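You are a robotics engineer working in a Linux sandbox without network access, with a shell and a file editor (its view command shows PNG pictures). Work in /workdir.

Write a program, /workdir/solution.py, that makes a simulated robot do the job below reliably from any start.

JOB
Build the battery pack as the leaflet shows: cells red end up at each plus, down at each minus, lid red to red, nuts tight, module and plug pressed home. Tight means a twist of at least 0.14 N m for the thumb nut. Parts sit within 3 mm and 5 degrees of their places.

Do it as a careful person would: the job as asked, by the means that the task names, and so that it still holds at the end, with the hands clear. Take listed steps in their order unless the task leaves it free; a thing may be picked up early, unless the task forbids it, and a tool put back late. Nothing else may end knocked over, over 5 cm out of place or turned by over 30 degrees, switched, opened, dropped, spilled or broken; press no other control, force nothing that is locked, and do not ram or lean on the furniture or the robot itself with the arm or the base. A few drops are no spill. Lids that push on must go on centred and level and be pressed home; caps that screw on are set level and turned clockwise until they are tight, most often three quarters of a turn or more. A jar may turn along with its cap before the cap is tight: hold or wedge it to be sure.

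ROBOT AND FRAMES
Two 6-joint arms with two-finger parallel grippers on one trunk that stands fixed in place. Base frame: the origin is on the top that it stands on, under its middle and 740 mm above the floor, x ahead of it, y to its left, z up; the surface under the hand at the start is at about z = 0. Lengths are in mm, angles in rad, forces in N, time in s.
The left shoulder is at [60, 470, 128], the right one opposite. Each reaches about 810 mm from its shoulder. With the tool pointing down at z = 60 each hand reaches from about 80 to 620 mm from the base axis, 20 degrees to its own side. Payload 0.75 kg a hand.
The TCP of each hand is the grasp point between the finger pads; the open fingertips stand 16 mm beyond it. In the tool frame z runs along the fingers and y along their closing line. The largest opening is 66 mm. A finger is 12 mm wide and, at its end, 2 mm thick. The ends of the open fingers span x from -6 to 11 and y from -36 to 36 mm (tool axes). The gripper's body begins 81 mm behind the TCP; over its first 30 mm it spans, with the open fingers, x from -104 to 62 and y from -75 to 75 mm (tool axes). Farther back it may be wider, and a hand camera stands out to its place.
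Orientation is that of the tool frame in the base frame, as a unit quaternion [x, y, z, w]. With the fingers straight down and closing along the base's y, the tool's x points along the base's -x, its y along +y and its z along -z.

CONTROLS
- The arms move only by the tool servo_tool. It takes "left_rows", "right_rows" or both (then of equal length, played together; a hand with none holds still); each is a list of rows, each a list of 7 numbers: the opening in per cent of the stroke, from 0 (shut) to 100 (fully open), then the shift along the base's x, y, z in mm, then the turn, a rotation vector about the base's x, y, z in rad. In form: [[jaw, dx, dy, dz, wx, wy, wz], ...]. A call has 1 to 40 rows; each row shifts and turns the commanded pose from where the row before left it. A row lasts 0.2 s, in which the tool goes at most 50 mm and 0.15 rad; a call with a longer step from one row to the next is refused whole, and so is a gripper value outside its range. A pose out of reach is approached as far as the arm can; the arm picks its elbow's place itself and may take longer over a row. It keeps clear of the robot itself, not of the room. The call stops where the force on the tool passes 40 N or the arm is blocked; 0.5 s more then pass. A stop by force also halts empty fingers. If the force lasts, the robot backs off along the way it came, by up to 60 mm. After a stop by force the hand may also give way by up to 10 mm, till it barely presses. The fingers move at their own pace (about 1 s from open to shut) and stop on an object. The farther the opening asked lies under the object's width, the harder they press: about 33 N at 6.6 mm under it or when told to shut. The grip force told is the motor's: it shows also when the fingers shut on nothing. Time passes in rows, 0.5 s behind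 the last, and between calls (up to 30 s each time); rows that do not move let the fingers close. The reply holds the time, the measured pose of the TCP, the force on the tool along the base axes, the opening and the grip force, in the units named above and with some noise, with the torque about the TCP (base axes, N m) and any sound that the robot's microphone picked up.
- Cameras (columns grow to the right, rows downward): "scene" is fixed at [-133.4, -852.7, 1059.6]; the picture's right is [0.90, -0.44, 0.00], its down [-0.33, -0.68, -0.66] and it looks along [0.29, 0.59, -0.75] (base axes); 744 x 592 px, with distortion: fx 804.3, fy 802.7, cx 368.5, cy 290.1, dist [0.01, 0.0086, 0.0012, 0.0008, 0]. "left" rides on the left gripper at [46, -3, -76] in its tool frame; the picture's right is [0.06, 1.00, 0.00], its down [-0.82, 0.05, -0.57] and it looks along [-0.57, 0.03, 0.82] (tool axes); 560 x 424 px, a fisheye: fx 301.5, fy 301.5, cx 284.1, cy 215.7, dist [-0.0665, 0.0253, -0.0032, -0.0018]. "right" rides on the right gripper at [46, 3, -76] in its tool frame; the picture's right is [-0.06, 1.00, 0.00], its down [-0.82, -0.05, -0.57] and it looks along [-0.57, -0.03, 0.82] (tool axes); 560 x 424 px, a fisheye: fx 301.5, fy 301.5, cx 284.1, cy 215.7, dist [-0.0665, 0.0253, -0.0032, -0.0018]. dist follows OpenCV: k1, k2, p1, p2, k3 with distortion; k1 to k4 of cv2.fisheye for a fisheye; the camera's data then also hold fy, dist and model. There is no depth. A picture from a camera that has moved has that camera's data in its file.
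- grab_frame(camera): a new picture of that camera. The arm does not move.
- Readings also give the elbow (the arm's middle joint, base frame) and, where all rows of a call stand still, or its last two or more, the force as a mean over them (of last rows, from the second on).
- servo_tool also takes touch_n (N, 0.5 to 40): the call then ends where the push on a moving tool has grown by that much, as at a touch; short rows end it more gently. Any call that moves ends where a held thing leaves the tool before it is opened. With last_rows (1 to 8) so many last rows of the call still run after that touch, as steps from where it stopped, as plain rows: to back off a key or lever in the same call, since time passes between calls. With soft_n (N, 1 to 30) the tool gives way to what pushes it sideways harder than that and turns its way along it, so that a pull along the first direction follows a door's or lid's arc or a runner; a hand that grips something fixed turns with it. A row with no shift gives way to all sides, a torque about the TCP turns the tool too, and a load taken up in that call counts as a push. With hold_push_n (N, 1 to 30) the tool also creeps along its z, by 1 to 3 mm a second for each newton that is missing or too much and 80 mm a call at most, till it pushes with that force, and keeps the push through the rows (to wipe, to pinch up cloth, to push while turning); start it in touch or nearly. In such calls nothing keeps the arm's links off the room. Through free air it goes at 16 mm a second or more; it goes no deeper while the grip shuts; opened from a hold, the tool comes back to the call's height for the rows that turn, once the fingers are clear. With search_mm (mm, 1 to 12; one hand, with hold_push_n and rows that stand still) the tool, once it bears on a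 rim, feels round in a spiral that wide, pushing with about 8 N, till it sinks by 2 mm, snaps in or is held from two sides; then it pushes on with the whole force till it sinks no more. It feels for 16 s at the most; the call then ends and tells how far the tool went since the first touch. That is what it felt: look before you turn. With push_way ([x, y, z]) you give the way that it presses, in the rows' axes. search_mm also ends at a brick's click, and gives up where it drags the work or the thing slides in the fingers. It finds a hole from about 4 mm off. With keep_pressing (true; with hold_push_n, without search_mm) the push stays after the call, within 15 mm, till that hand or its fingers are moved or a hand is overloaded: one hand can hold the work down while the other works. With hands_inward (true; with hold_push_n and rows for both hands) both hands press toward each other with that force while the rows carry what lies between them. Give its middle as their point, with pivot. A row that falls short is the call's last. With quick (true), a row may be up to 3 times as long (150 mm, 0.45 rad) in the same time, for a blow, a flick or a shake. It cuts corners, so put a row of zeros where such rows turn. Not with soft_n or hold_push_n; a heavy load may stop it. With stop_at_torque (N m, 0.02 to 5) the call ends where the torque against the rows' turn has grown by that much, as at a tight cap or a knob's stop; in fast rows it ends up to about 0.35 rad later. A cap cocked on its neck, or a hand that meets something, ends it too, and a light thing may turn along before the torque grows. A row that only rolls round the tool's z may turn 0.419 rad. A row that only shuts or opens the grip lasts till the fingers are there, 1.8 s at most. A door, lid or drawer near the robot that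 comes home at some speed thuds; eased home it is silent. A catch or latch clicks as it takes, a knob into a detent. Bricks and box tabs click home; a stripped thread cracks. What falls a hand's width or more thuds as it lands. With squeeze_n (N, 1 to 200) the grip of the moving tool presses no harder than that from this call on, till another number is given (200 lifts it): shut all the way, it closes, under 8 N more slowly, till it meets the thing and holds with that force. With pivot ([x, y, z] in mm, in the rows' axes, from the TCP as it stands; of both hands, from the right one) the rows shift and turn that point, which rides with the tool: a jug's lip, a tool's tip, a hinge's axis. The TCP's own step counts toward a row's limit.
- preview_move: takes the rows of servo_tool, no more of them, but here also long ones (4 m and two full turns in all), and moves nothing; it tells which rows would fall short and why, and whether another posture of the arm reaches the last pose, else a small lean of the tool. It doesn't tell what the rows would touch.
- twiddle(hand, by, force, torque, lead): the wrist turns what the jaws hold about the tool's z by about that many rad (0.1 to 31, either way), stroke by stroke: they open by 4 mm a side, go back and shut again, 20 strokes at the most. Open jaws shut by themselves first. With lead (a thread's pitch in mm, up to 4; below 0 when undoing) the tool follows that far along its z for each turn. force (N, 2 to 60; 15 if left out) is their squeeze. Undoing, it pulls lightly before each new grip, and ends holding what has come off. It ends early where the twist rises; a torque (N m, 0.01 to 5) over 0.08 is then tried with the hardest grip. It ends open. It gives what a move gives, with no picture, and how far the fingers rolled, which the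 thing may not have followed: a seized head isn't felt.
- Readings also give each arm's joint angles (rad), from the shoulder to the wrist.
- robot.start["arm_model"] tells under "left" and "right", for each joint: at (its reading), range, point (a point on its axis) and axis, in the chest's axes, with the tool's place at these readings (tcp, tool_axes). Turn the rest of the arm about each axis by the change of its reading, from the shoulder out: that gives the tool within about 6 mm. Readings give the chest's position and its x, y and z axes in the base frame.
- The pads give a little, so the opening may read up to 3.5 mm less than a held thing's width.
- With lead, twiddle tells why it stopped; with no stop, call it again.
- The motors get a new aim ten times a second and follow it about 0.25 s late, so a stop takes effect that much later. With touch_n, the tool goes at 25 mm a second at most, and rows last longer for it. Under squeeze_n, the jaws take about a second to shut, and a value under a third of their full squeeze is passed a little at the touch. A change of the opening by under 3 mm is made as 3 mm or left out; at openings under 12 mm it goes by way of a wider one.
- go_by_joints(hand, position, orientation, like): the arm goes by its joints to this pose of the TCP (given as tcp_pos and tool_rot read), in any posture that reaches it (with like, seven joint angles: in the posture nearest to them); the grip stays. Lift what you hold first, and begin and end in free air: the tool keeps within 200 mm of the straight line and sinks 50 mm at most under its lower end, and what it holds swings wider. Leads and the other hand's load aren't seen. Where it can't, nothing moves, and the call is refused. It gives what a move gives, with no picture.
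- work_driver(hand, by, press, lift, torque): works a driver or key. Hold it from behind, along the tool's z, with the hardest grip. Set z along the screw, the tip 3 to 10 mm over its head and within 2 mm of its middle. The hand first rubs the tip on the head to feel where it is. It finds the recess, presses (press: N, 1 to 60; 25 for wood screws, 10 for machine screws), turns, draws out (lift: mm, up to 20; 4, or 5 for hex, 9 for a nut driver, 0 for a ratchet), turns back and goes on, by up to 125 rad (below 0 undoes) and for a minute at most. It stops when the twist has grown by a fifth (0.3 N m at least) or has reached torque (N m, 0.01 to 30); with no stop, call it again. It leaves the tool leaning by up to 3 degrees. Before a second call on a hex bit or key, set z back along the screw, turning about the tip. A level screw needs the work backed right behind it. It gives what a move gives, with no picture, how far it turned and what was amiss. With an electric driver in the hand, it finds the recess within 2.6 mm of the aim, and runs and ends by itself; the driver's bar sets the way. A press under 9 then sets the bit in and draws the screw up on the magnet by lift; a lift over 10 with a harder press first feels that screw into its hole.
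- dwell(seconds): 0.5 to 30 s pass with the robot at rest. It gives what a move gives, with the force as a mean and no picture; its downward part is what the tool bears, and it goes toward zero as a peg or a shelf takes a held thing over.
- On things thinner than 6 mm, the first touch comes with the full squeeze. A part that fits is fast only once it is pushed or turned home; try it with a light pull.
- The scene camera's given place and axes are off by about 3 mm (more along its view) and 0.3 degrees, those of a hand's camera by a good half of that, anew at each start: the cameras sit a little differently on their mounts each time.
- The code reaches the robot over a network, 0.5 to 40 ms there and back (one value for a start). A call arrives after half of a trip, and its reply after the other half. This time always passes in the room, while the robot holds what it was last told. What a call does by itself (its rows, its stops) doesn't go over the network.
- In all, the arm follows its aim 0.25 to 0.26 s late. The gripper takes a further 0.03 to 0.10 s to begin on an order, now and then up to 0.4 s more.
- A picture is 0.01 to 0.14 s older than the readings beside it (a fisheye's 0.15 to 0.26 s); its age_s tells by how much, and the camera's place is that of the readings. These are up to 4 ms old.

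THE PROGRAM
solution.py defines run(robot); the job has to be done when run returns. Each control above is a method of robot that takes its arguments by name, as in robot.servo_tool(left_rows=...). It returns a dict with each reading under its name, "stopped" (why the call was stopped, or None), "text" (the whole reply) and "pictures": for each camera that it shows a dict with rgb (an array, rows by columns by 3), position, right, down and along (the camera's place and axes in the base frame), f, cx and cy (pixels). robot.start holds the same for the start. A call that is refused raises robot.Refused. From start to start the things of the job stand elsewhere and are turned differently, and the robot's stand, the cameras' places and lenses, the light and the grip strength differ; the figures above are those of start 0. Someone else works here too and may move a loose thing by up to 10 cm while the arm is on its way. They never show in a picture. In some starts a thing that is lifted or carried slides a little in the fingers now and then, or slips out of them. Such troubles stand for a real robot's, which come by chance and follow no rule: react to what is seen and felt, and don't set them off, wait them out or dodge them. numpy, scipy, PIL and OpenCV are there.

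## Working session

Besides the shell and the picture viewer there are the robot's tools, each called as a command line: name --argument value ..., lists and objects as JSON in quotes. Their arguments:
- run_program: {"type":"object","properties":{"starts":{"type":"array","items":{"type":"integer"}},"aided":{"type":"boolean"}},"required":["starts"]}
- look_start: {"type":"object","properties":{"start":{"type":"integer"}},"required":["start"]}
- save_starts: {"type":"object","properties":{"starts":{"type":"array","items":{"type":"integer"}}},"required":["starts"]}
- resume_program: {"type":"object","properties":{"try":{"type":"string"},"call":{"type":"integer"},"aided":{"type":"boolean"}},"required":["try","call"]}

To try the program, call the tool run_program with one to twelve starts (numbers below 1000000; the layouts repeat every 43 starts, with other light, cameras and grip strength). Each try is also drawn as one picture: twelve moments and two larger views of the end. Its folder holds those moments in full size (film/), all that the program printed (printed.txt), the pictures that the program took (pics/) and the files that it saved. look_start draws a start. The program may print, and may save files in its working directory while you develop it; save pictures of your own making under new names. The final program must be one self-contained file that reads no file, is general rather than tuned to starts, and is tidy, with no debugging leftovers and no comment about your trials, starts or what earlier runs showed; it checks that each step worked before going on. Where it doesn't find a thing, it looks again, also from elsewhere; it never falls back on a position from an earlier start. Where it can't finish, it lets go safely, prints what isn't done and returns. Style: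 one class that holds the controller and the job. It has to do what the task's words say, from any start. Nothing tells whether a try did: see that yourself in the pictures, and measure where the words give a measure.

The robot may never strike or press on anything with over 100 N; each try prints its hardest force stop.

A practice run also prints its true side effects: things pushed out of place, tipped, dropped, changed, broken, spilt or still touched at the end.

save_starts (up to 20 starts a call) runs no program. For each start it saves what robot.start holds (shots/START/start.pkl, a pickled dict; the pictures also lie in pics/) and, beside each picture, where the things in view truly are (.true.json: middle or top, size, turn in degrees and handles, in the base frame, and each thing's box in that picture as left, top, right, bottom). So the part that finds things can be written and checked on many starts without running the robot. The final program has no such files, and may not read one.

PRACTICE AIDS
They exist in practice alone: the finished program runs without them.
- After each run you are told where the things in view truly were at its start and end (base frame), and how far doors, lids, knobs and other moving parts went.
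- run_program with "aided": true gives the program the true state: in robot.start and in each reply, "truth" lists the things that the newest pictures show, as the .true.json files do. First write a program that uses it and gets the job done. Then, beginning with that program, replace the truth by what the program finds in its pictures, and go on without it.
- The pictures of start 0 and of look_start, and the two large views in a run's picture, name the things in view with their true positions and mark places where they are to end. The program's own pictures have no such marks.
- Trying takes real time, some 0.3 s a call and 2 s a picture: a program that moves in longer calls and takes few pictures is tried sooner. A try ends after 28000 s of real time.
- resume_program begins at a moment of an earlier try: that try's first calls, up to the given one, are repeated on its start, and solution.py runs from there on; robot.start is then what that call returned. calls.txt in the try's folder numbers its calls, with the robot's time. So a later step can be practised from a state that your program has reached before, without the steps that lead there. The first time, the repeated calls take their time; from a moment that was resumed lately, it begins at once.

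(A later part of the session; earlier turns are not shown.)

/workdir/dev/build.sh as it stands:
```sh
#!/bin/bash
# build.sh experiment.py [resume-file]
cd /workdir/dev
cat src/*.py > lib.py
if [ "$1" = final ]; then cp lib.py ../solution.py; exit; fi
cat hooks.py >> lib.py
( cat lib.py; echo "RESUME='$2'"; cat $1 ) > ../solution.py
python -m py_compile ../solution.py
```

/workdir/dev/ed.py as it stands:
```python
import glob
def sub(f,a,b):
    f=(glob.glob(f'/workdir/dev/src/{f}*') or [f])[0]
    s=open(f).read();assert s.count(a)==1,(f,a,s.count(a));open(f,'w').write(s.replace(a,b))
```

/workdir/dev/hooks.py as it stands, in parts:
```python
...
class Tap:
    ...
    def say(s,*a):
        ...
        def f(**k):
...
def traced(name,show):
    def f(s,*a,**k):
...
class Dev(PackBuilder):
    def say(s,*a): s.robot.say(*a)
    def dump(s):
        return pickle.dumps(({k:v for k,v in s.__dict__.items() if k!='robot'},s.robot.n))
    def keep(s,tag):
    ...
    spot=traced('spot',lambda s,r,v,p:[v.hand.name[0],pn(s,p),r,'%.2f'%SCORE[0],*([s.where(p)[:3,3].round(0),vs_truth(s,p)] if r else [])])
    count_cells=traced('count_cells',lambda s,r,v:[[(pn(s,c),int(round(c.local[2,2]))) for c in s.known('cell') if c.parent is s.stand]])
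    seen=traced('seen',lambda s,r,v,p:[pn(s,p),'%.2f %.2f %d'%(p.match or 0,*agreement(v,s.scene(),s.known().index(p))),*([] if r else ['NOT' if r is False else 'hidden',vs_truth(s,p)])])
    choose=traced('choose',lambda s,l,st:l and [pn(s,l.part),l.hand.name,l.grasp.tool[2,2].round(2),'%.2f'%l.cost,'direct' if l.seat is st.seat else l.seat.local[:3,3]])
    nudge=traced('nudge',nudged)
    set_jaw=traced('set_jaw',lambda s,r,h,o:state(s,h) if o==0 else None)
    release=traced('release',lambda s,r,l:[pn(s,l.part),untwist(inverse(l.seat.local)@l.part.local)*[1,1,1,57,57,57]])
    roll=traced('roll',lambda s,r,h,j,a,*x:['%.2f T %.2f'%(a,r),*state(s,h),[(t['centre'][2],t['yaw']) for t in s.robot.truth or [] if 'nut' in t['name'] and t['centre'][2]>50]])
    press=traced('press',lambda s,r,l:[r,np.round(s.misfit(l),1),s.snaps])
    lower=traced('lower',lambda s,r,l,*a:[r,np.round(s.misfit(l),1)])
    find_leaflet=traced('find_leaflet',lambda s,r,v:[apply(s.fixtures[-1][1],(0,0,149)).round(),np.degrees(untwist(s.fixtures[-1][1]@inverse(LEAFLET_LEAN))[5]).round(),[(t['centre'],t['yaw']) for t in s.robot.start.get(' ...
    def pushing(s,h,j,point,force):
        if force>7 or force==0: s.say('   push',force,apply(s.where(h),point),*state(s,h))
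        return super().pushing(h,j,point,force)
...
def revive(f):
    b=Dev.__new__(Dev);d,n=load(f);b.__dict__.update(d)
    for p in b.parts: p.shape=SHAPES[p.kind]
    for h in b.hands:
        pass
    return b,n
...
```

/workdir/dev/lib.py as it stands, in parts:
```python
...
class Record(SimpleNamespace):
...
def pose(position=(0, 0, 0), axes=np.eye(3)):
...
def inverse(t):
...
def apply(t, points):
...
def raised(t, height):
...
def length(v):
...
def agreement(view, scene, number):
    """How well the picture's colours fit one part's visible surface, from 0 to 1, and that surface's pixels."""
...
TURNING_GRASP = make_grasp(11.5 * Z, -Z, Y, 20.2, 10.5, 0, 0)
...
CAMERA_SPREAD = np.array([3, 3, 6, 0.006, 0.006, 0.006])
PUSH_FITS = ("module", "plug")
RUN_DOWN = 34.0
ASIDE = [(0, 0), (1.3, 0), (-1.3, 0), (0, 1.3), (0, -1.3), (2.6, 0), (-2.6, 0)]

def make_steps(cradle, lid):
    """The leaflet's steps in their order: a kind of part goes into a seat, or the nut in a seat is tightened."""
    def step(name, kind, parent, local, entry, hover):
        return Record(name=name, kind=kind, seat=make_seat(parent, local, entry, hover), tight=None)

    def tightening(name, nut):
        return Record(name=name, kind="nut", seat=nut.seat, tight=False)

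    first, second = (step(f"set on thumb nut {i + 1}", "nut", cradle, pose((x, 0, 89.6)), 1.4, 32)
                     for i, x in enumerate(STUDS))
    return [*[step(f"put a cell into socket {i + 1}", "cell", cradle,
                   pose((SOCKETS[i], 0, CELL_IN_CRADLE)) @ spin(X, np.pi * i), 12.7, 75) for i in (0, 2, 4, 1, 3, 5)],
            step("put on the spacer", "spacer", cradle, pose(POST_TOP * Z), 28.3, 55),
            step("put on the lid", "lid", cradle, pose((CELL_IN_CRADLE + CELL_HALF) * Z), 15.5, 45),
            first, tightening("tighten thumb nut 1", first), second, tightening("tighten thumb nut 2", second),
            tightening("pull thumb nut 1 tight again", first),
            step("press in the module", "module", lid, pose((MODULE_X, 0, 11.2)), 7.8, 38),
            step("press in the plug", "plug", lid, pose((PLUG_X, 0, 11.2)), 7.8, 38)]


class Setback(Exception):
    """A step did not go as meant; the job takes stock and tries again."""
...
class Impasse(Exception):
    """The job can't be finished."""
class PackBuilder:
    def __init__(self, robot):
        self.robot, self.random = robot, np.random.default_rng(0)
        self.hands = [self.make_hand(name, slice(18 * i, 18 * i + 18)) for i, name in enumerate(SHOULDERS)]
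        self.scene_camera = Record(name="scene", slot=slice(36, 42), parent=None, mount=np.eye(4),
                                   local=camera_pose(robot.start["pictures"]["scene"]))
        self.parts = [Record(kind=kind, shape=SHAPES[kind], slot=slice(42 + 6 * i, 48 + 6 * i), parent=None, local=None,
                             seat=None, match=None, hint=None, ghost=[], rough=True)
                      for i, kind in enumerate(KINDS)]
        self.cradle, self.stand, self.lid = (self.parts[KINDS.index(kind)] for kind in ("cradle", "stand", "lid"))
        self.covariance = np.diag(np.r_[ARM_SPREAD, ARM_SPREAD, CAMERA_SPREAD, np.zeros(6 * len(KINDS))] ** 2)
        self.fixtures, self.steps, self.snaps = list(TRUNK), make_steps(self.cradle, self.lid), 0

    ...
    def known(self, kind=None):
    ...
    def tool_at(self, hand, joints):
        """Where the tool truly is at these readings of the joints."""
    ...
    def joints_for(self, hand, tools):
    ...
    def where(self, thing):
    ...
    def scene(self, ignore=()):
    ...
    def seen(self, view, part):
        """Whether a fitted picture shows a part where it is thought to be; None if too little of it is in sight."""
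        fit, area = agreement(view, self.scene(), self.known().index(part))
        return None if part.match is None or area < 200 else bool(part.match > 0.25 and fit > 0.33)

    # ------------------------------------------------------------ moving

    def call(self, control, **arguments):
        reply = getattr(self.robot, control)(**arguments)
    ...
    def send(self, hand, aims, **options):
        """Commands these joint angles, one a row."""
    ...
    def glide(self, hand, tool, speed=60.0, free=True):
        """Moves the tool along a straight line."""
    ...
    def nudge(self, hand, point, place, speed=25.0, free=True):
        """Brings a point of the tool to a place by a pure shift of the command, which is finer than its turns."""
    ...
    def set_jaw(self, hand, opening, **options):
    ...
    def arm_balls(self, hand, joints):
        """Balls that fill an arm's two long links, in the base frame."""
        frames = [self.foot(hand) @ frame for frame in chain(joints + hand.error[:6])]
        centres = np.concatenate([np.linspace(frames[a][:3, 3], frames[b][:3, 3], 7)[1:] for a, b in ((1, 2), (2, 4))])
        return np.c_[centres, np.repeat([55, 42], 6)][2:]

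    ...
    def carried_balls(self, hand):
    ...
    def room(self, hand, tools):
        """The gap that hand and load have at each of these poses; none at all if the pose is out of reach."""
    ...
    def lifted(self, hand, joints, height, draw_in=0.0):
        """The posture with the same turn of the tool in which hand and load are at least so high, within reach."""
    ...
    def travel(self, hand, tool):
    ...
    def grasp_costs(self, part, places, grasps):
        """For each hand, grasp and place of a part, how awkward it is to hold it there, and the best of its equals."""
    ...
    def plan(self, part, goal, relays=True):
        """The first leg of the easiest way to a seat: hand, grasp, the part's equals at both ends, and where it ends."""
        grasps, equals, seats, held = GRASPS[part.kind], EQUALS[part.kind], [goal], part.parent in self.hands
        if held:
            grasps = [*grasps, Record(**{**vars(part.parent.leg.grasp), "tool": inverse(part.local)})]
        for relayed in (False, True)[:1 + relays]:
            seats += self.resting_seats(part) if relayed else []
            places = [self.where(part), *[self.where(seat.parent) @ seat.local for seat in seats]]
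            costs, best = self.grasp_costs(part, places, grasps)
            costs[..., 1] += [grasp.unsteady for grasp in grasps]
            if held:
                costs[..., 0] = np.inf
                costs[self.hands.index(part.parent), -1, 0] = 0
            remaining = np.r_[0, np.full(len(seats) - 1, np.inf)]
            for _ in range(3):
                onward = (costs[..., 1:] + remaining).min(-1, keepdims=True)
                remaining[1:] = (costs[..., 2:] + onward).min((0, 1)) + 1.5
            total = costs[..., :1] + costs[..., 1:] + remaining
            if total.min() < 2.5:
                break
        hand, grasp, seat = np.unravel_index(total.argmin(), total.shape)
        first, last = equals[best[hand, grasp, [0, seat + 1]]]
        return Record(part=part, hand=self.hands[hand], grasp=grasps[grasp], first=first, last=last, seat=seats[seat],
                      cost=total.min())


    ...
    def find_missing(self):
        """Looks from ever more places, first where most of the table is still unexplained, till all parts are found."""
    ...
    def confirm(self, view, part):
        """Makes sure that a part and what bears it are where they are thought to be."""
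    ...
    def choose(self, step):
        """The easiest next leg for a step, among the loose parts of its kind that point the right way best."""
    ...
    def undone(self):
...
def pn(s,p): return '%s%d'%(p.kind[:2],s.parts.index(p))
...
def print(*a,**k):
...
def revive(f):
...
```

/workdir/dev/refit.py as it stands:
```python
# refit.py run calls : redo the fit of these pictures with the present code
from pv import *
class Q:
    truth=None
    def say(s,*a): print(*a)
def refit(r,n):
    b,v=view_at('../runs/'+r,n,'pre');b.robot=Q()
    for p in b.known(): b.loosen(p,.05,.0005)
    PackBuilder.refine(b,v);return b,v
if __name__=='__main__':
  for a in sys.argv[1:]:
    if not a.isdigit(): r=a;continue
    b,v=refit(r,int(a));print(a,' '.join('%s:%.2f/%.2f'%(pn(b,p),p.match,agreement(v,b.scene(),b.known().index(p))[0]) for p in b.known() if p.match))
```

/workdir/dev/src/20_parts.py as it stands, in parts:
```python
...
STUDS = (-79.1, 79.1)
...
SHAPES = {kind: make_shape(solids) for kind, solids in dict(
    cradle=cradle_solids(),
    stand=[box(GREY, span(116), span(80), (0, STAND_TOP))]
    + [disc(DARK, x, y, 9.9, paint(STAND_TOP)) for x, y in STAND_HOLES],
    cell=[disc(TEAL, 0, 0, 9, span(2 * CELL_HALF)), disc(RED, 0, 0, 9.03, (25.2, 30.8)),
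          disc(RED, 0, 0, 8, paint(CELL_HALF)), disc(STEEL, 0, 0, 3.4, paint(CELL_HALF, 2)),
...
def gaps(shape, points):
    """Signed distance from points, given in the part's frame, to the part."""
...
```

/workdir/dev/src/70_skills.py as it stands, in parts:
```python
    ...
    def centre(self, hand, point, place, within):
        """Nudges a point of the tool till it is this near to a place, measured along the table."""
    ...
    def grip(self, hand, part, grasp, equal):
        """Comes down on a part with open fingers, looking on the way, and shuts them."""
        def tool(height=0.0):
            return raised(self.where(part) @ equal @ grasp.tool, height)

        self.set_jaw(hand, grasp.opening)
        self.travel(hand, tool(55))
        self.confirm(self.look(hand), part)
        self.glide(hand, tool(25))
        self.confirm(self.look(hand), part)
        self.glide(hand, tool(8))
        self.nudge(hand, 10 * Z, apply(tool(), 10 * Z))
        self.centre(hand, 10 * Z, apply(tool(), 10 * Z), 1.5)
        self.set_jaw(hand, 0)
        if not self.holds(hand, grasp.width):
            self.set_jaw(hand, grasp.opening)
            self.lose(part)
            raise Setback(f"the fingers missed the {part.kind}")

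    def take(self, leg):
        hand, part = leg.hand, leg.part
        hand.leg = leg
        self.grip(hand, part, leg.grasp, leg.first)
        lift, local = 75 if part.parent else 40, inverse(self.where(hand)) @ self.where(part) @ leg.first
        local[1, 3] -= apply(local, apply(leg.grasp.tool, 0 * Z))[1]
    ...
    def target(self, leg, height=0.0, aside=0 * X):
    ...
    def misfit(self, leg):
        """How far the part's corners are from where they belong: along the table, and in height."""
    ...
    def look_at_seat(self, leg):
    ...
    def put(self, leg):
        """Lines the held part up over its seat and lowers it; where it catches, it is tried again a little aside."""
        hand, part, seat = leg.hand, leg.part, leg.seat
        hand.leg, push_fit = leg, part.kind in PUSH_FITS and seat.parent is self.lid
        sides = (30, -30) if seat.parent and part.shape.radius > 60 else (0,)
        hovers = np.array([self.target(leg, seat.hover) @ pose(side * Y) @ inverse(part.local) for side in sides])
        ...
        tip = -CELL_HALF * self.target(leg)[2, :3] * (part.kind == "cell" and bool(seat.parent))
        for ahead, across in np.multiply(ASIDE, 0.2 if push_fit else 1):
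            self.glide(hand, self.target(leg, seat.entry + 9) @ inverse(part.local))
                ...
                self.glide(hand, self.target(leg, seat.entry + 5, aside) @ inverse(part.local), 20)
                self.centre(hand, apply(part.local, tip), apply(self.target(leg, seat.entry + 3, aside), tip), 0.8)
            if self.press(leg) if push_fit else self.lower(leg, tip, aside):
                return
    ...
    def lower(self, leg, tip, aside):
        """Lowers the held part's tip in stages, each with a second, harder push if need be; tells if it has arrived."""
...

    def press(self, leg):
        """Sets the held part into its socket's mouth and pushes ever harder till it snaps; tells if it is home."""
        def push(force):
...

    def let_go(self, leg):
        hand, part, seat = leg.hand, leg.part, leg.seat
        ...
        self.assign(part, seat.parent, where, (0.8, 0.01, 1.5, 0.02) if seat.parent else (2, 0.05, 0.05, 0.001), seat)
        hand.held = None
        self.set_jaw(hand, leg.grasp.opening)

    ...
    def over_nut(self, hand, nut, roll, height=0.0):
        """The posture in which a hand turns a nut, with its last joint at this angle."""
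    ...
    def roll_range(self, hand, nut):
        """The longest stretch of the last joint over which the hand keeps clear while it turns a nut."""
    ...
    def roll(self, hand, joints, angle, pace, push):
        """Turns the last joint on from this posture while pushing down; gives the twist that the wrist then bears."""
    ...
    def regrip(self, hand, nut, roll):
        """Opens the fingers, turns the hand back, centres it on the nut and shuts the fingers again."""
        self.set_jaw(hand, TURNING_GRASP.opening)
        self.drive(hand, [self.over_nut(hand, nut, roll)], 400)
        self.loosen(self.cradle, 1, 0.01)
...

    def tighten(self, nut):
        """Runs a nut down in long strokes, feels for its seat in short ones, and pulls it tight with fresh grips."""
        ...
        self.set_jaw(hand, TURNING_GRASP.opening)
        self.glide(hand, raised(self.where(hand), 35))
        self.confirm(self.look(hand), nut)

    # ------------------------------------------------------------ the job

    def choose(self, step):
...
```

```bash
cd /workdir/dev; export OMP_NUM_THREADS=1; cat > w1.py <<'EOF'
from refit import *
import re
def why(b,hand,joints):
    tool=b.tool_at(hand,joints);balls=b.carried_balls(hand);links=b.arm_balls(hand,joints);C=np.r_[apply(tool,balls[:,:3]),links[:,:3]];R=np.r_[balls[:,3],links[:,3]]
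    out=[]
    names=[pn(b,p) for p in b.known()]+['fix%d'%i for i in range(9)]
    for nm,(sh,w) in zip(names,b.scene()):
        g=gaps(sh,apply(inverse(w),C))-R;out.append((round(g.min()),nm,g.argmin()-len(balls)))
    other=b.hands[hand is b.hands[0]]
    g=np.min([length(C-ball[:3])-R-ball[3] for ball in [*b.arm_balls(other, other.joints), np.r_[apply(b.where(other), (0, 0, -90)), 125]]],0);out.append((round(g.min()),'arm',g.argmin()-len(balls)))
    out.append((round((C[:,2]-R).min()),'table',0))
    return sorted(out)[:3]
if __name__=='__main__':
  for r,n in [('031_start7',176),('031_start10',280)]:
    b,_=revive(f'../runs/{r}/ck_{n}.pkl');b.robot=Q();leg=b.choose(b.undone()[0]);h=leg.hand;h.opening=leg.grasp.opening
    tool=raised(b.where(leg.part)@leg.first@leg.grasp.tool,55);goal=b.joints_for(h,tool)
    print(r,h.name,'start',h.joints,why(b,h,h.joints),'\n goal',goal,tool[:3,3],why(b,h,goal),'other',b.hands[h is b.hands[0]].joints)
    for height,d in ((120,0),(190,30),(190,120)):
        path=[h.joints,b.lifted(h,h.joints,height,d),b.lifted(h,goal,height,d),goal]
        for a,c in zip(path,path[1:]):
            print('  ',height,d,c,[why(b,h,a+(c-a)*t)[0] for t in (.25,.5,.75,1)])
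EOF
python w1.py
```

```text
  choose sp8 left -0.97 0.58 direct
031_start7 left start [-1.46  0.7   0.6   0.01  1.84  0.98] [(13, 'fix2', np.int64(0)), (97, 'fix1', np.int64(-25)), (110, 'fix0', np.int64(-73))] 
 goal [-1.47  1.04  0.44  0.04  1.93  0.15] [119.68 -59.    71.09] [(12, 'fix2', np.int64(0)), (44, 'sp8', np.int64(-121)), (50, 'fix0', np.int64(-30))] other [-0.   -0.36  1.91 -0.01  1.59  0.  ]
   120 0 [-1.46  0.63  0.71  0.01  1.79  0.98] [(14, 'fix2', np.int64(0)), (15, 'fix2', np.int64(0)), (15, 'fix2', np.int64(0)), (16, 'fix2', np.int64(0))]
   120 0 [-1.47  0.79  0.7   0.04  1.92  0.15] [(14, 'fix2', np.int64(0)), (13, 'fix2', np.int64(0)), (12, 'fix2', np.int64(0)), (11, 'fix2', np.int64(0))]
   120 0 [-1.47  1.04  0.44  0.04  1.93  0.15] [(10, 'fix2', np.int64(0)), (10, 'fix2', np.int64(0)), (11, 'fix2', np.int64(0)), (12, 'fix2', np.int64(0))]
   190 30 [-1.46  0.51  0.92  0.01  1.71  0.98] [(15, 'fix2', np.int64(0)), (17, 'fix2', np.int64(0)), (20, 'fix2', np.int64(0)), (23, 'fix2', np.int64(0))]
   190 30 [-1.47  0.65  0.7   0.04  2.05  0.15] [(20, 'fix2', np.int64(0)), (18, 'fix2', np.int64(0)), (17, 'fix2', np.int64(0)), (15, 'fix2', np.int64(0))]
   190 30 [-1.47  1.04  0.44  0.04  1.93  0.15] [(12, 'fix2', np.int64(0)), (10, 'fix2', np.int64(0)), (10, 'fix2', np.int64(0)), (12, 'fix2', np.int64(0))]
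   190 120 [-1.46  0.16  1.45  0.01  1.52  0.98] [(20, 'fix2', np.int64(0)), (28, 'fix2', np.int64(0)), (38, 'fix2', np.int64(0)), (47, 'fix2', np.int64(0))]
   190 120 [-1.47  0.39  1.15  0.04  1.87  0.14] [(44, 'fix2', np.int64(0)), (40, 'fix2', np.int64(0)), (36, 'fix2', np.int64(0)), (31, 'fix2', np.int64(0))]
   190 120 [-1.47  1.04  0.44  0.04  1.93  0.15] [(20, 'fix2', np.int64(0)), (13, 'fix2', np.int64(0)), (10, 'fix2', np.int64(0)), (12, 'fix2', np.int64(0))]
  choose nu11 left -0.87 0.94 direct
031_start10 left start [-0.   -0.34  1.89  0.    1.58 -0.01] [(56, 'fix2', np.int64(0)), (152, 'li9', np.int64(-73)), (155, 'cr0', np.int64(-73))] 
 goal [-1.16  1.01  0.53 -0.06  1.09 -2.92] [ 322.21 -160.68   73.59] [(14, 'fix2', np.int64(0)), (45, 'nu11', np.int64(-73)), (60, 'nu10', np.int64(-118))] other [ 0.   -0.35  1.9   0.    1.59 -0.01]
   120 0 [-0.   -0.34  1.89  0.    1.58 -0.01] [(56, 'fix2', np.int64(0)), (56, 'fix2', np.int64(0)), (56, 'fix2', np.int64(0)), (56, 'fix2', np.int64(0))]
   120 0 [-1.16  0.81  0.71 -0.06  1.11 -2.92] [(56, 'fix2', np.int64(0)), (44, 'fix2', np.int64(0)), (24, 'fix2', np.int64(0)), (13, 'fix2', np.int64(0))]
   120 0 [-1.16  1.01  0.53 -0.06  1.09 -2.92] [(12, 'fix2', np.int64(0)), (12, 'fix2', np.int64(0)), (13, 'fix2', np.int64(0)), (14, 'fix2', np.int64(0))]
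   190 30 [-0.   -0.43  1.96  0.    1.6  -0.01] [(55, 'fix2', np.int64(0)), (55, 'fix2', np.int64(0)), (54, 'fix2', np.int64(0)), (53, 'fix2', np.int64(0))]
   190 30 [-1.16  0.68  0.72 -0.06  1.24 -2.93] [(58, 'fix2', np.int64(0)), (50, 'fix2', np.int64(0)), (32, 'fix2', np.int64(0)), (16, 'fix2', np.int64(0))]
   190 30 [-1.16  1.01  0.53 -0.06  1.09 -2.92] [(14, 'fix2', np.int64(0)), (12, 'fix2', np.int64(0)), (12, 'fix2', np.int64(0)), (14, 'fix2', np.int64(0))]
   190 120 [-0.   -0.43  1.96  0.    1.6  -0.01] [(55, 'fix2', np.int64(0)), (55, 'fix2', np.int64(0)), (54, 'fix2', np.int64(0)), (53, 'fix2', np.int64(0))]
   190 120 [-1.16  0.38  1.22 -0.07  1.04 -2.91] [(58, 'fix2', np.int64(0)), (55, 'fix2', np.int64(0)), (47, 'fix2', np.int64(0)), (34, 'fix2', np.int64(0))]
   190 120 [-1.16  1.01  0.53 -0.06  1.09 -2.92] [(23, 'fix2', np.int64(0)), (16, 'fix2', np.int64(0)), (12, 'fix2', np.int64(0)), (14, 'fix2', np.int64(0))]
```

```bash
cd /workdir/dev; export OMP_NUM_THREADS=1; python - <<'EOF'
from ed import sub
sub('50',"""        fit, area = agreement(view, self.scene(), self.known().index(part))
        return None if part.match is None or area < 200 else bool(part.match > 0.25 and fit > 0.33)
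""","""        fit, area = agreement(view, self.scene(), self.known().index(part))
        size = part.shape.radius * view.lens.f[0] / length(self.where(part)[:3, 3] - view.camera[:3, 3])
        if part.match is None or area < 200:
            return None
        return True if part.match > 0.25 and fit > 0.33 else False if area > 0.06 * size ** 2 else None
""")
sub('60',"np.repeat([55, 42], 6)][2:]","np.repeat([55, 42], 6)][3:]")
sub('50',"""    first, second = (step(f"set on thumb nut {i + 1}", "nut", cradle, pose((x, 0, 89.6)), 1.4, 32)
                     for i, x in enumerate(STUDS))
""","""    first, second = (step(f"set on thumb nut {i + 1}", "nut", cradle, pose((x, 0, 90.3)), 1.5, 32)
                     for i, x in enumerate(STUDS))
""")
sub('50',"""            tightening("pull thumb nut 1 tight again", first),
""","")
sub('50',"seat=None, match=None, hint=None, ghost=[], rough=True)","seat=None, match=None, hint=None, ghost=[], rough=True, tried=[])")
sub('60',"""            costs[..., 1] += [grasp.unsteady for grasp in grasps]
""","""            costs[..., 1] += [grasp.unsteady for grasp in grasps]
            costs[..., 0] += [[max(0, part.tried.count((hand, grasp)) - 1) for grasp in grasps] for hand in self.hands]
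""")
sub('70',"""        self.travel(hand, tool(55))
""","""        heights = (55, 45, 35)
        self.travel(hand, tool(heights[np.argmax(self.room(hand, np.array([*map(tool, heights)])) > 0)]))
""")
sub('70',"""        hand.leg = leg
        self.grip(""","""        hand.leg = leg
        part.tried.append((hand, leg.grasp))
        self.grip(""")
sub('70',"""        hand.leg, push_fit = leg, part.kind in PUSH_FITS and seat.parent is self.lid
""","""        hand.leg, fit = leg, seat.parent and dict(nut=self.thread, module=self.press, plug=self.press).get(part.kind)
""")
sub('70',"np.multiply(ASIDE, 0.2 if push_fit else 1)","np.multiply(ASIDE, 0.2 if fit else 1)")
sub('70',"if self.press(leg) if push_fit else self.lower(leg, tip, aside):","if fit(leg) if fit else self.lower(leg, tip, aside):")
sub('50','PUSH_FITS = ("module", "plug")\n','')
sub('70',"""    def press(self, leg):""",'''    def thread(self, leg):
        """Sets the held nut on its stud's tip and rubs it toward the middle; tells if the thread has caught it.

        A picture tells little of depth, so the nut is taken to be where its line of sight meets the stud's height.
        """
        hand, miss = leg.hand, self.where(leg.part)[:3, 3] - self.target(leg)[:3, 3]
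        for within in (0.7, 0.8, 0.9, 1.0, 1.1):
            self.nudge(hand, leg.part.local[:3, 3], self.where(leg.part)[:3, 3] - miss - 3 * Z, free=False)
            self.look_at_seat(leg)
            nut = self.where(leg.part)
            miss, sight = nut[:3, 3] - self.target(leg)[:3, 3], nut[:3, 3] - (self.where(hand) @ hand.mount)[:3, 3]
            miss[:2] -= sight[:2] * miss[2] / sight[2]
            if length(miss[:2]) > 4 or abs(miss[2]) > 4 or length(nut[:2, 2]) > 0.06:
                break
            if length(miss[:2]) < within:
                return True
        return False

    def press(self, leg):''')
sub('70',"        hand.held = None\n        self.set_jaw(hand, leg.grasp.opening)","        hand.held, part.tried, seat.turned = None, [], 0.0\n        self.set_jaw(hand, leg.grasp.opening)")
s=open('src/70_skills.py').read();a=s.index('    def tighten(self, nut):');b=s.index('        self.set_jaw(hand, TURNING_GRASP.opening)\n        self.glide(hand, raised(self.where(hand), 35))')
s=s[:a]+'''    def pull(self, hand, seat, high, idle):
        """Turns on in short steps till the twist is ample or the fingers slip; gives the greatest twist beyond idle."""
        posture, width, twists = hand.joints, hand.opening, np.zeros(1)
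        while hand.joints[5] < high and hand.opening > width - 1.2 and max(twists) < AMPLE and sum(twists > SNUG) < 4:
            seat.turned += 0.2
            twists = np.r_[twists, self.roll(hand, posture, 0.2, 0.1, 3) - idle]
        return max(twists)

    def tighten(self, nut):
        """Runs a nut down in long strokes, feels for its seat in short ones, and pulls it tight with fresh grips."""
        costs = self.grasp_costs(nut, [self.where(nut)], [TURNING_GRASP])[0]
        if np.isinf(costs.min()):
            raise Setback("can't reach a nut from above")
        hand, seat, idle, pulls = self.hands[costs.argmin()], nut.seat, [0.06], np.zeros(0)
        low, high = self.roll_range(hand, nut)
        self.set_jaw(hand, TURNING_GRASP.opening)
        self.travel(hand, self.tool_at(hand, self.over_nut(hand, nut, low, 35)))
        self.confirm(self.look(hand), nut)
        self.glide(hand, self.tool_at(hand, self.over_nut(hand, nut, low)))
        while sum(pulls > TIGHT) < 2 and sum(pulls > SNUG) < 6:
            if seat.turned > 2 * RUN_DOWN or len(pulls) > 15:
                raise Impasse("a thumb nut doesn't get tight")
            self.regrip(hand, nut, self.random.uniform(low, low + 0.4))
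            if seat.turned < RUN_DOWN - 0.5:
                angle = min(high - hand.joints[5], RUN_DOWN - seat.turned)
                idle.append(self.roll(hand, hand.joints, angle, 0.3, 3))
                seat.turned += angle
            else:
                pulls = np.r_[pulls, self.pull(hand, seat, high, min(np.median(idle), 0.08))]
'''+s[b:]
s=s.replace('''        self.glide(hand, raised(self.where(hand), 35))
        self.confirm(self.look(hand), nut)
''','''        self.glide(hand, raised(self.where(hand), 35))
        self.confirm(self.look(hand), nut)
        if max(pulls) < TIGHT:
            raise Setback("the fingers slip before the nut is tight")
''')
open('src/70_skills.py','w').write(s)
sub('50',"RUN_DOWN = 34.0\n","# The angle by which a nut surely runs free, and the twists (N m) at which it is snug, tight and amply tight.\nRUN_DOWN, SNUG, TIGHT, AMPLE = 34.0, 0.09, 0.15, 0.2\n")
sub('hooks.py',"    lower=traced(","    thread=traced('thread',lambda s,r,l:[r,'lower True' if r else '',np.round(s.misfit(l),1)])\n    pull=traced('pull',lambda s,r,*a:['%.2f'%r])\n    lower=traced(")
sub('hooks.py',"    for p in b.parts: p.shape=SHAPES[p.kind]\n","    for p in b.parts: p.shape=SHAPES[p.kind];p.tried=getattr(p,'tried',[])\n")
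EOF
cat > y3.py <<'EOF'
def experiment(b):
    # set a nut on and take it off again, several times over
    b.steps=make_steps(b.cradle,b.lid)[8:9];step=b.steps[0]
    while not (leg:=b.choose(step)): b.find_missing()
    b.take(leg)
    old=b.look_at_seat
    def look(leg):
        old(leg);nut=b.where(leg.part);miss,sight=nut[:3,3]-b.target(leg)[:3,3],nut[:3,3]-(b.where(leg.hand)@leg.hand.mount)[:3,3];m=miss.copy();miss[:2]-=sight[:2]*miss[2]/sight[2]
        t=[t for t in b.robot.truth if 'nut' in t['name'] and t['centre'][2]>50];c=[t for t in b.robot.truth if 'cradle' in t['name']]
        if m[2]<6: b.say('  LOOK',m.round(1),miss[:2].round(1),'%.1f'%length(miss[:2]),'tilt %.1f'%np.degrees(length(nut[:2,2])),[(t['foot_top_z'],t['tilt']) for t in t],[(t['centre'],t['yaw']) for t in c])
    b.look_at_seat=look
    global ASIDE
    for a in [(0,0),(10,0),(0,10),(-10,0),(0,-10),(12,9),(-9,12)]:
        ASIDE=[a]*3
        try: b.put(leg)
        except Setback as e: b.say('SETBACK',e)
        b.glide(leg.hand,raised(b.where(leg.hand),25))
EOF
./build.sh y3.py /workdir/runs/031_start5/ck_260.pkl; grep -n "checkpoint set on" ../runs/031_start5/log.txt ../runs/031_start6/log.txt | head; cd /tmp; python /workdir/dev/fake.py 5 2>&1 | tail -3
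```

```text
../runs/031_start5/log.txt:328:255 == checkpoint set on thumb nut 1
../runs/031_start5/log.txt:332:258 == checkpoint set on thumb nut 1
../runs/031_start5/log.txt:336:260 == checkpoint set on thumb nut 1
../runs/031_start6/log.txt:385:291 == checkpoint set on thumb nut 1
../runs/031_start6/log.txt:389:294 == checkpoint set on thumb nut 1
../runs/031_start6/log.txt:393:296 == checkpoint set on thumb nut 1
../runs/031_start6/log.txt:437:331 == checkpoint set on thumb nut 1
../runs/031_start6/log.txt:441:333 == checkpoint set on thumb nut 1
../runs/031_start6/log.txt:568:452 == checkpoint set on thumb nut 2
../runs/031_start6/log.txt:601:476 == checkpoint set on thumb nut 2
solution.Setback: the nut is not where it was

0 setbacks; real 1 s
```

resume_program --try "031_start5" --call 260 --aided true

```text
start 5: the program ran to its end; ended at 516 s after 12 calls; force stops 0; side effects: pack nut is still touched; picture: runs/032_start5/film.png
truly, at the start (base frame, mm): cell cradle middle [229.0, -11.0, 45.0], turned 39.0 degrees; teal cell middle [177.0, 232.0, 38.0], turned -105.0 degrees; teal cell middle [149.0, 279.0, 38.0], turned -55.0 degrees; teal cell middle [246.0, 163.0, 9.0], turned 73.0 degrees; teal cell middle [139.0, 242.0, 38.0], turned 45.0 degrees; teal cell middle [187.0, 268.0, 38.0], turned 95.0 degrees; teal cell middle [167.0, 195.0, 38.0], turned 145.0 degrees; yellow cell spacer middle [27.0, -161.0, 6.0], turned -92.0 degrees; contact lid middle [293.0, -288.0, 10.0], turned -50.0 degrees; thumb nut middle [399.0, -74.0, 8.0], turned -21.0 degrees; thumb nut middle [408.0, -133.0, 8.0], turned -155.0 degrees; blue protection module middle [326.0, 205.0, 9.0], turned -46.0 degrees; orange link plug middle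 [426.0, -282.0, 6.0], turned 143.0 degrees; battery pack leaflet middle [552.0, 9.0, 133.0], turned -86.0 degrees; cell stand middle [158.0, 237.0, 10.0], turned -105.0 degrees
truly, at the end (base frame, mm): cell cradle middle [229.0, -11.0, 45.0], turned 39.0 degrees; teal cell middle [221.0, -18.0, 43.0], turned -111.0 degrees; teal cell middle [272.0, 24.0, 43.0], turned 44.0 degrees; teal cell middle [255.0, 10.0, 43.0], turned 48.0 degrees; teal cell middle [238.0, -4.0, 43.0], turned 9.0 degrees; teal cell middle [187.0, -46.0, 43.0], turned -76.0 degrees; teal cell middle [204.0, -31.0, 43.0], turned 64.0 degrees; yellow cell spacer middle [230.0, -11.0, 69.0], turned -141.0 degrees; contact lid middle [230.0, -11.0, 85.0], turned 39.0 degrees; thumb nut middle [168.0, -60.0, 130.0], turned 5.0 degrees; thumb nut middle [408.0, -133.0, 8.0], turned -155.0 degrees; blue protection module middle [326.0, 205.0, 9.0], turned -46.0 degrees; orange link plug middle [426.0, -282.0, 6.0], turned 143.0 degrees; cell stand middle [158.0, 237.0, 10.0], turned -105.0 degrees; battery pack leaflet middle [552.0, 9.0, 133.0], turned -86.0 degrees
^^^
AttributeError: Can't get local object 'experiment.<locals>.look'

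0 setbacks; real 12 s
```

```bash
cd /workdir/dev; sed -i "s/if k!='robot'}/if k!='robot' and not callable(v)}/" hooks.py; ./build.sh y3.py /workdir/runs/031_start5/ck_260.pkl
```

```text
(no output)
```

resume_program --try "031_start5" --call 260 --aided true

```text
start 5: the program ran to its end; ended at 706 s after 170 calls; force stops 0; side effects: pack nut is still touched; picture: runs/033_start5/film.png
truly, at the start (base frame, mm): cell cradle middle [229.0, -11.0, 45.0], turned 39.0 degrees; teal cell middle [177.0, 232.0, 38.0], turned -105.0 degrees; teal cell middle [149.0, 279.0, 38.0], turned -55.0 degrees; teal cell middle [246.0, 163.0, 9.0], turned 73.0 degrees; teal cell middle [139.0, 242.0, 38.0], turned 45.0 degrees; teal cell middle [187.0, 268.0, 38.0], turned 95.0 degrees; teal cell middle [167.0, 195.0, 38.0], turned 145.0 degrees; yellow cell spacer middle [27.0, -161.0, 6.0], turned -92.0 degrees; contact lid middle [293.0, -288.0, 10.0], turned -50.0 degrees; thumb nut middle [399.0, -74.0, 8.0], turned -21.0 degrees; thumb nut middle [408.0, -133.0, 8.0], turned -155.0 degrees; blue protection module middle [326.0, 205.0, 9.0], turned -46.0 degrees; orange link plug middle [426.0, -282.0, 6.0], turned 143.0 degrees; battery pack leaflet middle [552.0, 9.0, 133.0], turned -86.0 degrees; cell stand middle [158.0, 237.0, 10.0], turned -105.0 degrees
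truly, at the end (base frame, mm): cell cradle middle [229.0, -15.0, 45.0], turned 41.0 degrees; yellow cell spacer middle [229.0, -15.0, 69.0], turned -139.0 degrees; contact lid middle [229.0, -14.0, 85.0], turned 41.0 degrees; thumb nut middle [168.0, -66.0, 124.0], turned 9.0 degrees; thumb nut middle [408.0, -133.0, 8.0], turned -155.0 degrees; blue protection module middle [326.0, 205.0, 9.0], turned -46.0 degrees; orange link plug middle [426.0, -282.0, 6.0], turned 143.0 degrees; cell stand middle [158.0, 237.0, 10.0], turned -105.0 degrees; battery pack leaflet middle [552.0, 9.0, 133.0], turned -86.0 degrees
0 setbacks; real 192 s
```

```bash
cd /workdir/runs; grep "LOOK\|thread\|SETB\|heard\|Error\|nudge" 033_start5/log.txt | cut -c1-170
```

```text
267   nudge [0.5 0.1 2.3] F [-3. -4. -0.] w 32.0
268   nudge [0.9 1.  2.1] F [1. 1. 0.] w 32.0
269   nudge [0.6 0.7 0.8] F [1. 1. 1.] w 32.0
278   nudge [ 0.6 -0.3  0.6] F [1. 3. 0.] w 19.1
279   nudge [ 0.3 -0.8  4. ] F [ 1. -0.  7.] w 19.1
280   LOOK [-0.  -0.3  0.8] [0.1 0. ] 0.1 tilt 1.5 [([90.0, 106.0], 0)] [([230.0, -11.0, 45.0], 39.0)]
280   thread True lower True [0.5 1. ]
287   nudge [0.5 2.5 4.9] F [-1. -0. 12.] w 19.1
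288   LOOK [0.6 2.6 1.7] [0.8 3.3] 3.4 tilt 1.4 [([90.0, 107.0], 4)] [([229.0, -12.0, 45.0], 39.0)]
289   nudge [0.8 2.9 5.1] F [-1.  1. 10.] w 19.1
290   LOOK [0.7 2.9 1.6] [0.9 3.6] 3.7 tilt 1.7 [([90.0, 107.0], 4)] [([229.0, -12.0, 45.0], 39.0)]
291   nudge [0.8 3.1 5.1] F [ 0.  2. 11.] w 19.1
292   LOOK [0.7 2.9 1.9] [0.9 3.8] 3.9 tilt 1.8 [([90.0, 107.0], 4)] [([229.0, -12.0, 45.0], 39.0)]
293   nudge [1.1 3.5 5. ] F [ 1.  1. 12.] w 19.1
294   LOOK [0.8 3.  1.9] [1.  3.9] 4.0 tilt 1.9 [([90.0, 107.0], 4)] [([229.0, -12.0, 45.0], 39.0)]
295   nudge [1.3 3.9 4.7] F [-0.  1. 12.] w 19.1
296   LOOK [0.8 3.1 1.8] [1.  3.9] 4.1 tilt 2.0 [([90.0, 107.0], 4)] [([229.0, -12.0, 45.0], 39.0)]
296   thread False  [3.5 2.2]
300   nudge [ 0.2 -0.7 -0.9] F [ 0. -0.  1.] w 19.1
301   nudge [0.4 2.3 5.2] F [ 1. -1. 10.] w 19.1
302   LOOK [0.5 2.8 1.9] [0.7 3.7] 3.8 tilt 0.2 [([90.0, 107.0], 1)] [([229.0, -12.0, 45.0], 39.0)]
303   nudge [0.4 3.2 5.3] F [-0.  1. 11.] w 19.1
304   LOOK [0.5 3.  2. ] [0.8 4. ] 4.1 tilt 0.3 [([90.0, 107.0], 1)] [([229.0, -12.0, 45.0], 39.0)]
304   thread False  [3.  2.1]
308   nudge [-0.6  1.7  5. ] F [-0.  0. 10.] w 19.1
309   LOOK [-0.3  2.2  2. ] [-0.1  3.2] 3.2 tilt 0.4 [([90.0, 107.0], 2)] [([229.0, -12.0, 45.0], 39.0)]
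310   nudge [-0.2  3.   5. ] F [ 0.  1. 10.] w 19.1
311   LOOK [-0.3  2.4  2. ] [-0.1  3.5] 3.5 tilt 0.6 [([90.0, 107.0], 1)] [([229.0, -12.0, 45.0], 39.0)]
312   nudge [0. 3. 5.] F [-0.  1.  8.] w 19.1
313   LOOK [-0.3  2.4  2.1] [-0.   3.5] 3.5 tilt 0.6 [([90.0, 107.0], 1)] [([229.0, -12.0, 45.0], 39.0)]
314   nudge [0.1 2.9 5. ] F [-0.  1. 10.] w 19.1
315   LOOK [-0.3  2.3  2.1] [-0.1  3.4] 3.4 tilt 0.6 [([90.0, 107.0], 1)] [([229.0, -12.0, 45.0], 39.0)]
316   nudge [0.2 2.9 5. ] F [-1. -1.  7.] w 19.1
317   LOOK [-0.3  2.3  2.1] [-0.1  3.4] 3.4 tilt 0.6 [([90.0, 107.0], 1)] [([229.0, -12.0, 45.0], 39.0)]
317   thread False  [2.3 2.2]
317 SETBACK the nut doesn't go into its place
324   nudge [ 0.   0.3 -0.3] F [1. 0. 1.] w 19.1
325   nudge [-1.9  0.7  5.3] F [-1. -1. 12.] w 19.1
326   LOOK [-2.   0.7  2. ] [-1.8  1.7] 2.5 tilt 0.3 [([90.0, 107.0], 2)] [([229.0, -12.0, 45.0], 39.0)]
327   nudge [-1.7  1.7  5.2] F [-2. -2. 12.] w 19.1
328   LOOK [-1.9  1.2  1.9] [-1.7  2.2] 2.7 tilt 0.3 [([90.0, 107.0], 2)] [([229.0, -12.0, 45.0], 39.0)]
329   nudge [-1.8  1.7  5.1] F [-1.  0. 11.] w 19.1
330   LOOK [-1.8  1.4  1.9] [-1.6  2.4] 2.9 tilt 0.3 [([90.0, 107.0], 2)] [([229.0, -12.0, 45.0], 39.0)]
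331   nudge [-1.7  1.9  5.2] F [-1.  0. 11.] w 19.1
332   LOOK [-1.7  1.6  2. ] [-1.5  2.6] 3.0 tilt 0.2 [([90.0, 107.0], 2)] [([229.0, -12.0, 45.0], 39.0)]
333   nudge [-1.6  2.   5.2] F [-2. -1. 11.] w 19.1
334   LOOK [-1.6  1.7  2. ] [-1.4  2.8] 3.1 tilt 0.2 [([90.0, 107.0], 2)] [([229.0, -12.0, 45.0], 39.0)]
334   thread False  [2.4 2. ]
338   nudge [0.9 0.6 0.5] F [2. 1. 1.] w 19.1
339   nudge [ 0.3 -0.6 -0.2] F [1. 2. 0.] w 19.1
340   nudge [-0.8 -1.6  4.2] F [-1. -4. 12.] w 19.1
341   LOOK [ 0.1 -1.   1. ] [ 0.2 -0.5] 0.5 tilt 0.7 [([90.0, 106.0], 0)] [([229.0, -13.0, 45.0], 39.0)]
341   thread True lower True [1.1 1.1]
348   nudge [ 0.2  0.2 -1.6] F [ 1.  4. -0.] w 19.1
349   nudge [-0.1 -1.9 -0.9] F [ 0. -2. -2.] w 19.1
350   nudge [0.3 0.5 1.1] F [-1. -3. -2.] w 19.1
351   nudge [-0.1 -0.8  4.2] F [-1. -4. 10.] w 19.1
352   LOOK [-0.  -0.5  1. ] [0.1 0. ] 0.1 tilt 1.2 [([90.0, 106.0], 0)] [([229.0, -13.0, 45.0], 39.0)]
352   thread True lower True [0.6 1.2]
359   nudge [0.2 1.4 0.2] F [-2. -3. -2.] w 19.1
360   nudge [0.2 1.2 0.8] F [-0. -1. -1.] w 19.1
361   nudge [-0.  -1.7 -2.2] F [ 0.  5. -0.] w 19.1
362   nudge [ 0.6 -0.5 -0.8] F [ 0. -2. -2.] w 19.1
363   nudge [2.  1.4 5.3] F [0. 1. 8.] w 19.1
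364   LOOK [2.4 2.1 1.9] [2.6 3. ] 4.0 tilt 0.4 [([90.0, 107.0], 1)] [([229.0, -14.0, 45.0], 40.0)]
365   nudge [2.4 2.4 5.2] F [1. 3. 6.] w 19.1
366   LOOK [2.3 2.2 1.9] [2.5 3.2] 4.1 tilt 0.4 [([90.0, 107.0], 1)] [([229.0, -14.0, 45.0], 40.0)]
366   thread False  [3.2 2. ]
370   nudge [-0.4  1.   1.4] F [-0.  1.  2.] w 19.1
371   nudge [0.3 0.2 0. ] F [0. 1. 1.] w 19.1
372   nudge [ 2.1 -0.1  5.1] F [ 1. -2. 12.] w 19.1
373   LOOK [1.9 0.4 1.8] [2.1 1.4] 2.5 tilt 0.8 [([90.0, 107.0], 0)] [([229.0, -14.0, 45.0], 40.0)]
374   nudge [2.  1.2 5.3] F [ 0. -1. 12.] w 19.1
375   LOOK [1.9 0.6 2.1] [2.2 1.7] 2.8 tilt 1.0 [([90.0, 107.0], 0)] [([229.0, -14.0, 45.0], 40.0)]
376   nudge [1.9 1.1 5.2] F [ 1. -1. 11.] w 19.1
377   LOOK [1.9 0.8 2. ] [2.1 1.9] 2.8 tilt 1.1 [([90.0, 107.0], 0)] [([229.0, -14.0, 45.0], 40.0)]
378   nudge [2.  1.2 5.1] F [ 1. -0.  9.] w 19.1
379   LOOK [1.9 0.9 2. ] [2.1 2. ] 2.9 tilt 1.1 [([91.0, 107.0], 0)] [([229.0, -14.0, 45.0], 40.0)]
380   nudge [1.9 1.  5. ] F [ 1. -1. 11.] w 19.1
381   LOOK [1.8 1.  2.1] [2.1 2.1] 2.9 tilt 1.0 [([90.0, 107.0], 0)] [([229.0, -14.0, 45.0], 40.0)]
381   thread False  [2.  2.2]
385   nudge [0.2 0.3 1.6] F [-0.  1.  1.] w 19.1
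386   nudge [ 0.4  0.8 -0.2] F [-0.  0.  0.] w 19.1
387   nudge [ 0.1 -0.6 -0.1] F [ 1. -1. -0.] w 19.1
388   nudge [2.4 0.8 5.3] F [-0. -1. 12.] w 19.1
389   LOOK [2.6 1.6 2. ] [2.8 2.7] 3.9 tilt 0.5 [([90.0, 107.0], 1)] [([229.0, -14.0, 45.0], 40.0)]
390   nudge [3.  2.2 5.3] F [ 0.  0. 12.] w 19.1
391   LOOK [2.6 1.9 2. ] [2.9 2.9] 4.1 tilt 0.7 [([90.0, 107.0], 1)] [([229.0, -14.0, 45.0], 40.0)]
391   thread False  [3.2 2.2]
391 SETBACK the nut doesn't go into its place
398   nudge [-0.2 -0.8 -0.5] F [ 0. -2.  0.] w 19.1
399   nudge [ 0.2 -0.4  1.7] F [-0. -4. -1.] w 19.1
400   nudge [-0.8  1.  -0.7] F [-1. -3. -1.] w 19.1
401   nudge [-1.2  0.2  0.2] F [-0.  0. -0.] w 19.1
402   nudge [-2.2  2.9  5.2] F [-1.  2.  6.] w 19.1
403   LOOK [-2.4  3.6  1.9] [-2.2  4.6] 5.1 tilt 0.4 [([90.0, 107.0], 1)] [([229.0, -14.0, 45.0], 40.0)]
403   thread False  [4.3 2. ]
407   nudge [0.4 0.2 1.2] F [0. 2. 0.] w 19.1
408   nudge [-1.3  2.7  5.2] F [-0.  0.  8.] w 19.1
409   LOOK [-1.4  3.2  2.1] [-1.2  4.4] 4.5 tilt 1.2 [([90.0, 107.0], 1)] [([229.0, -14.0, 45.0], 40.0)]
409   thread False  [3.4 2.3]
413   nudge [0.  1.9 0.3] F [-0. -1. -1.] w 19.0
414   nudge [-0.6 -0.6  0.3] F [-0.  0. -1.] w 19.0
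415   nudge [-0.3  0.5  0.3] F [ 1. -0. -1.] w 19.0
416   nudge [-1.5  2.6  5.4] F [-0.  2.  7.] w 19.0
417   LOOK [-1.6  3.5  2.1] [-1.3  4.6] 4.8 tilt 0.7 [([90.0, 107.0], 1)] [([229.0, -14.0, 45.0], 40.0)]
417   thread False  [3.8 2.3]
417 SETBACK the nut doesn't go into its place
424   nudge [0.2 2.3 0.8] F [-1. -3. -1.] w 19.0
425   nudge [-0.7  1.3  1.1] F [ 1.  4. -0.] w 19.0
426   nudge [-0.9  0.8  1.3] F [ 1.  3. -0.] w 19.0
427   nudge [-0.1 -0.3 -0.1] F [0. 4. 0.] w 19.0
428   nudge [-0.4 -2.1  4.4] F [-2. -3. 11.] w 19.0
429   LOOK [-0.2 -0.8  1.2] [-0.  -0.2] 0.2 tilt 0.8 [([90.0, 106.0], 0)] [([229.0, -14.0, 45.0], 40.0)]
429   thread True lower True [0.8 1.3]
```

```bash
cd /workdir/dev; python - <<'EOF'
from ed import sub
s=open('src/70_skills.py').read();a=s.index('    def thread(self, leg):');b=s.index('    def press(self, leg):')
s=s[:a]+'''    def push(self, hand, point, force):
        self.send(hand, np.linspace(hand.command, self.pushing(hand, hand.joints, point, force), 4)[[1, 2, 3, 3, 3]])

    def touch_down(self, leg, aside):
        """Brings the held part onto its seat's rim in short steps, in which the joints' play can't lead it astray."""
        hand, point = leg.hand, leg.part.local[:3, 3]
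        self.centre(hand, point, self.target(leg, leg.seat.entry + 1, aside)[:3, 3], 0.6)
        self.nudge(hand, point, self.target(leg, leg.seat.entry - 1.5, aside)[:3, 3], free=False)
        self.push(hand, point, 7)
        self.look_at_seat(leg)

    def thread(self, leg, aside):
        """Sets the held nut on its stud; tells if the thread has caught it, which draws it onto the stud's axis.

        A picture tells little of depth, so the nut is taken to be where its line of sight meets the stud's height.
        """
        self.touch_down(leg, aside)
        nut, eye = self.where(leg.part), self.where(leg.hand) @ leg.hand.mount
        miss, sight = (nut - self.target(leg))[:3, 3], (nut - eye)[:3, 3]
        return length(miss - sight * miss[2] / sight[2]) < 1 and abs(miss[2]) < 3 and length(nut[:2, 2]) < 0.05

'''+s[b:]
a=s.index('    def press(self, leg):');b=s.index('    def let_go(self, leg):')
s=s[:a]+'''    def press(self, leg, aside):
        """Sets the held part into its socket's mouth and pushes ever harder till it snaps; tells if it is home."""
        hand, point, snaps = leg.hand, leg.part.local[:3, 3], self.snaps
        self.touch_down(leg, aside)
        if self.snaps == snaps and self.misfit(leg)[0] > 1.4:
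            return False
        for force in (15, 20, 25, 30, 36, 42):
            if self.snaps == snaps and hand.force[2] < 28:
                self.push(hand, point, force)
        self.push(hand, point, 15)
        self.push(hand, point, 0)
        if self.snaps == snaps:
            self.look_at_seat(leg)
        return self.snaps > snaps or self.misfit(leg)[1] < 1.5

'''+s[b:]
open('src/70_skills.py','w').write(s)
sub('70',"""                self.centre(hand, apply(part.local, tip), apply(self.target(leg, seat.entry + 3, aside), tip), 0.8)
            if fit(leg) if""","""                self.centre(hand, apply(part.local, tip), apply(self.target(leg, seat.entry + 3, aside), tip), 0.8)
            if fit(leg, aside) if""")
sub('70','pose((x, 0, 90.3)), 1.5, 32','') if False else None
sub('50','pose((x, 0, 90.3)), 1.5, 32','pose((x, 0, 90.3)), 1.0, 32')
sub('20','10.07','10.16')
sub('hooks.py',"thread=traced('thread',lambda s,r,l:","thread=traced('thread',lambda s,r,l,a:")
sub('hooks.py',"press=traced('press',lambda s,r,l:","press=traced('press',lambda s,r,l,a:")
sub('y3.py',"[(0,0),(10,0),(0,10),(-10,0),(0,-10),(12,9),(-9,12)]","[(0,0)]*6+[(5,0),(-5,0),(0,5),(0,-5),(8,0),(-8,0),(0,8),(0,-8)]")
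sub('y3.py',"ASIDE=[a]*3","ASIDE=[a];b.say('LOOK aside',a)")
EOF
./build.sh y3.py /workdir/runs/031_start5/ck_260.pkl
```

```text
(no output)
```

resume_program --try "031_start5" --call 260 --aided true

```text
start 5: the program ran to its end; ended at 761 s after 198 calls; force stops 0; side effects: pack nut is still touched; picture: runs/034_start5/film.png
truly, at the start (base frame, mm): cell cradle middle [229.0, -11.0, 45.0], turned 39.0 degrees; teal cell middle [177.0, 232.0, 38.0], turned -105.0 degrees; teal cell middle [149.0, 279.0, 38.0], turned -55.0 degrees; teal cell middle [246.0, 163.0, 9.0], turned 73.0 degrees; teal cell middle [139.0, 242.0, 38.0], turned 45.0 degrees; teal cell middle [187.0, 268.0, 38.0], turned 95.0 degrees; teal cell middle [167.0, 195.0, 38.0], turned 145.0 degrees; yellow cell spacer middle [27.0, -161.0, 6.0], turned -92.0 degrees; contact lid middle [293.0, -288.0, 10.0], turned -50.0 degrees; thumb nut middle [399.0, -74.0, 8.0], turned -21.0 degrees; thumb nut middle [408.0, -133.0, 8.0], turned -155.0 degrees; blue protection module middle [326.0, 205.0, 9.0], turned -46.0 degrees; orange link plug middle [426.0, -282.0, 6.0], turned 143.0 degrees; battery pack leaflet middle [552.0, 9.0, 133.0], turned -86.0 degrees; cell stand middle [158.0, 237.0, 10.0], turned -105.0 degrees
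truly, at the end (base frame, mm): cell cradle middle [225.0, -19.0, 45.0], turned 43.0 degrees; yellow cell spacer middle [225.0, -18.0, 69.0], turned -137.0 degrees; contact lid middle [224.0, -18.0, 85.0], turned 43.0 degrees; thumb nut middle [169.0, -70.0, 120.0], turned 12.0 degrees; thumb nut middle [408.0, -133.0, 8.0], turned -155.0 degrees; blue protection module middle [326.0, 205.0, 9.0], turned -46.0 degrees; orange link plug middle [426.0, -282.0, 6.0], turned 143.0 degrees; cell stand middle [158.0, 237.0, 10.0], turned -105.0 degrees; battery pack leaflet middle [552.0, 9.0, 133.0], turned -86.0 degrees
0 setbacks; real 215 s
```

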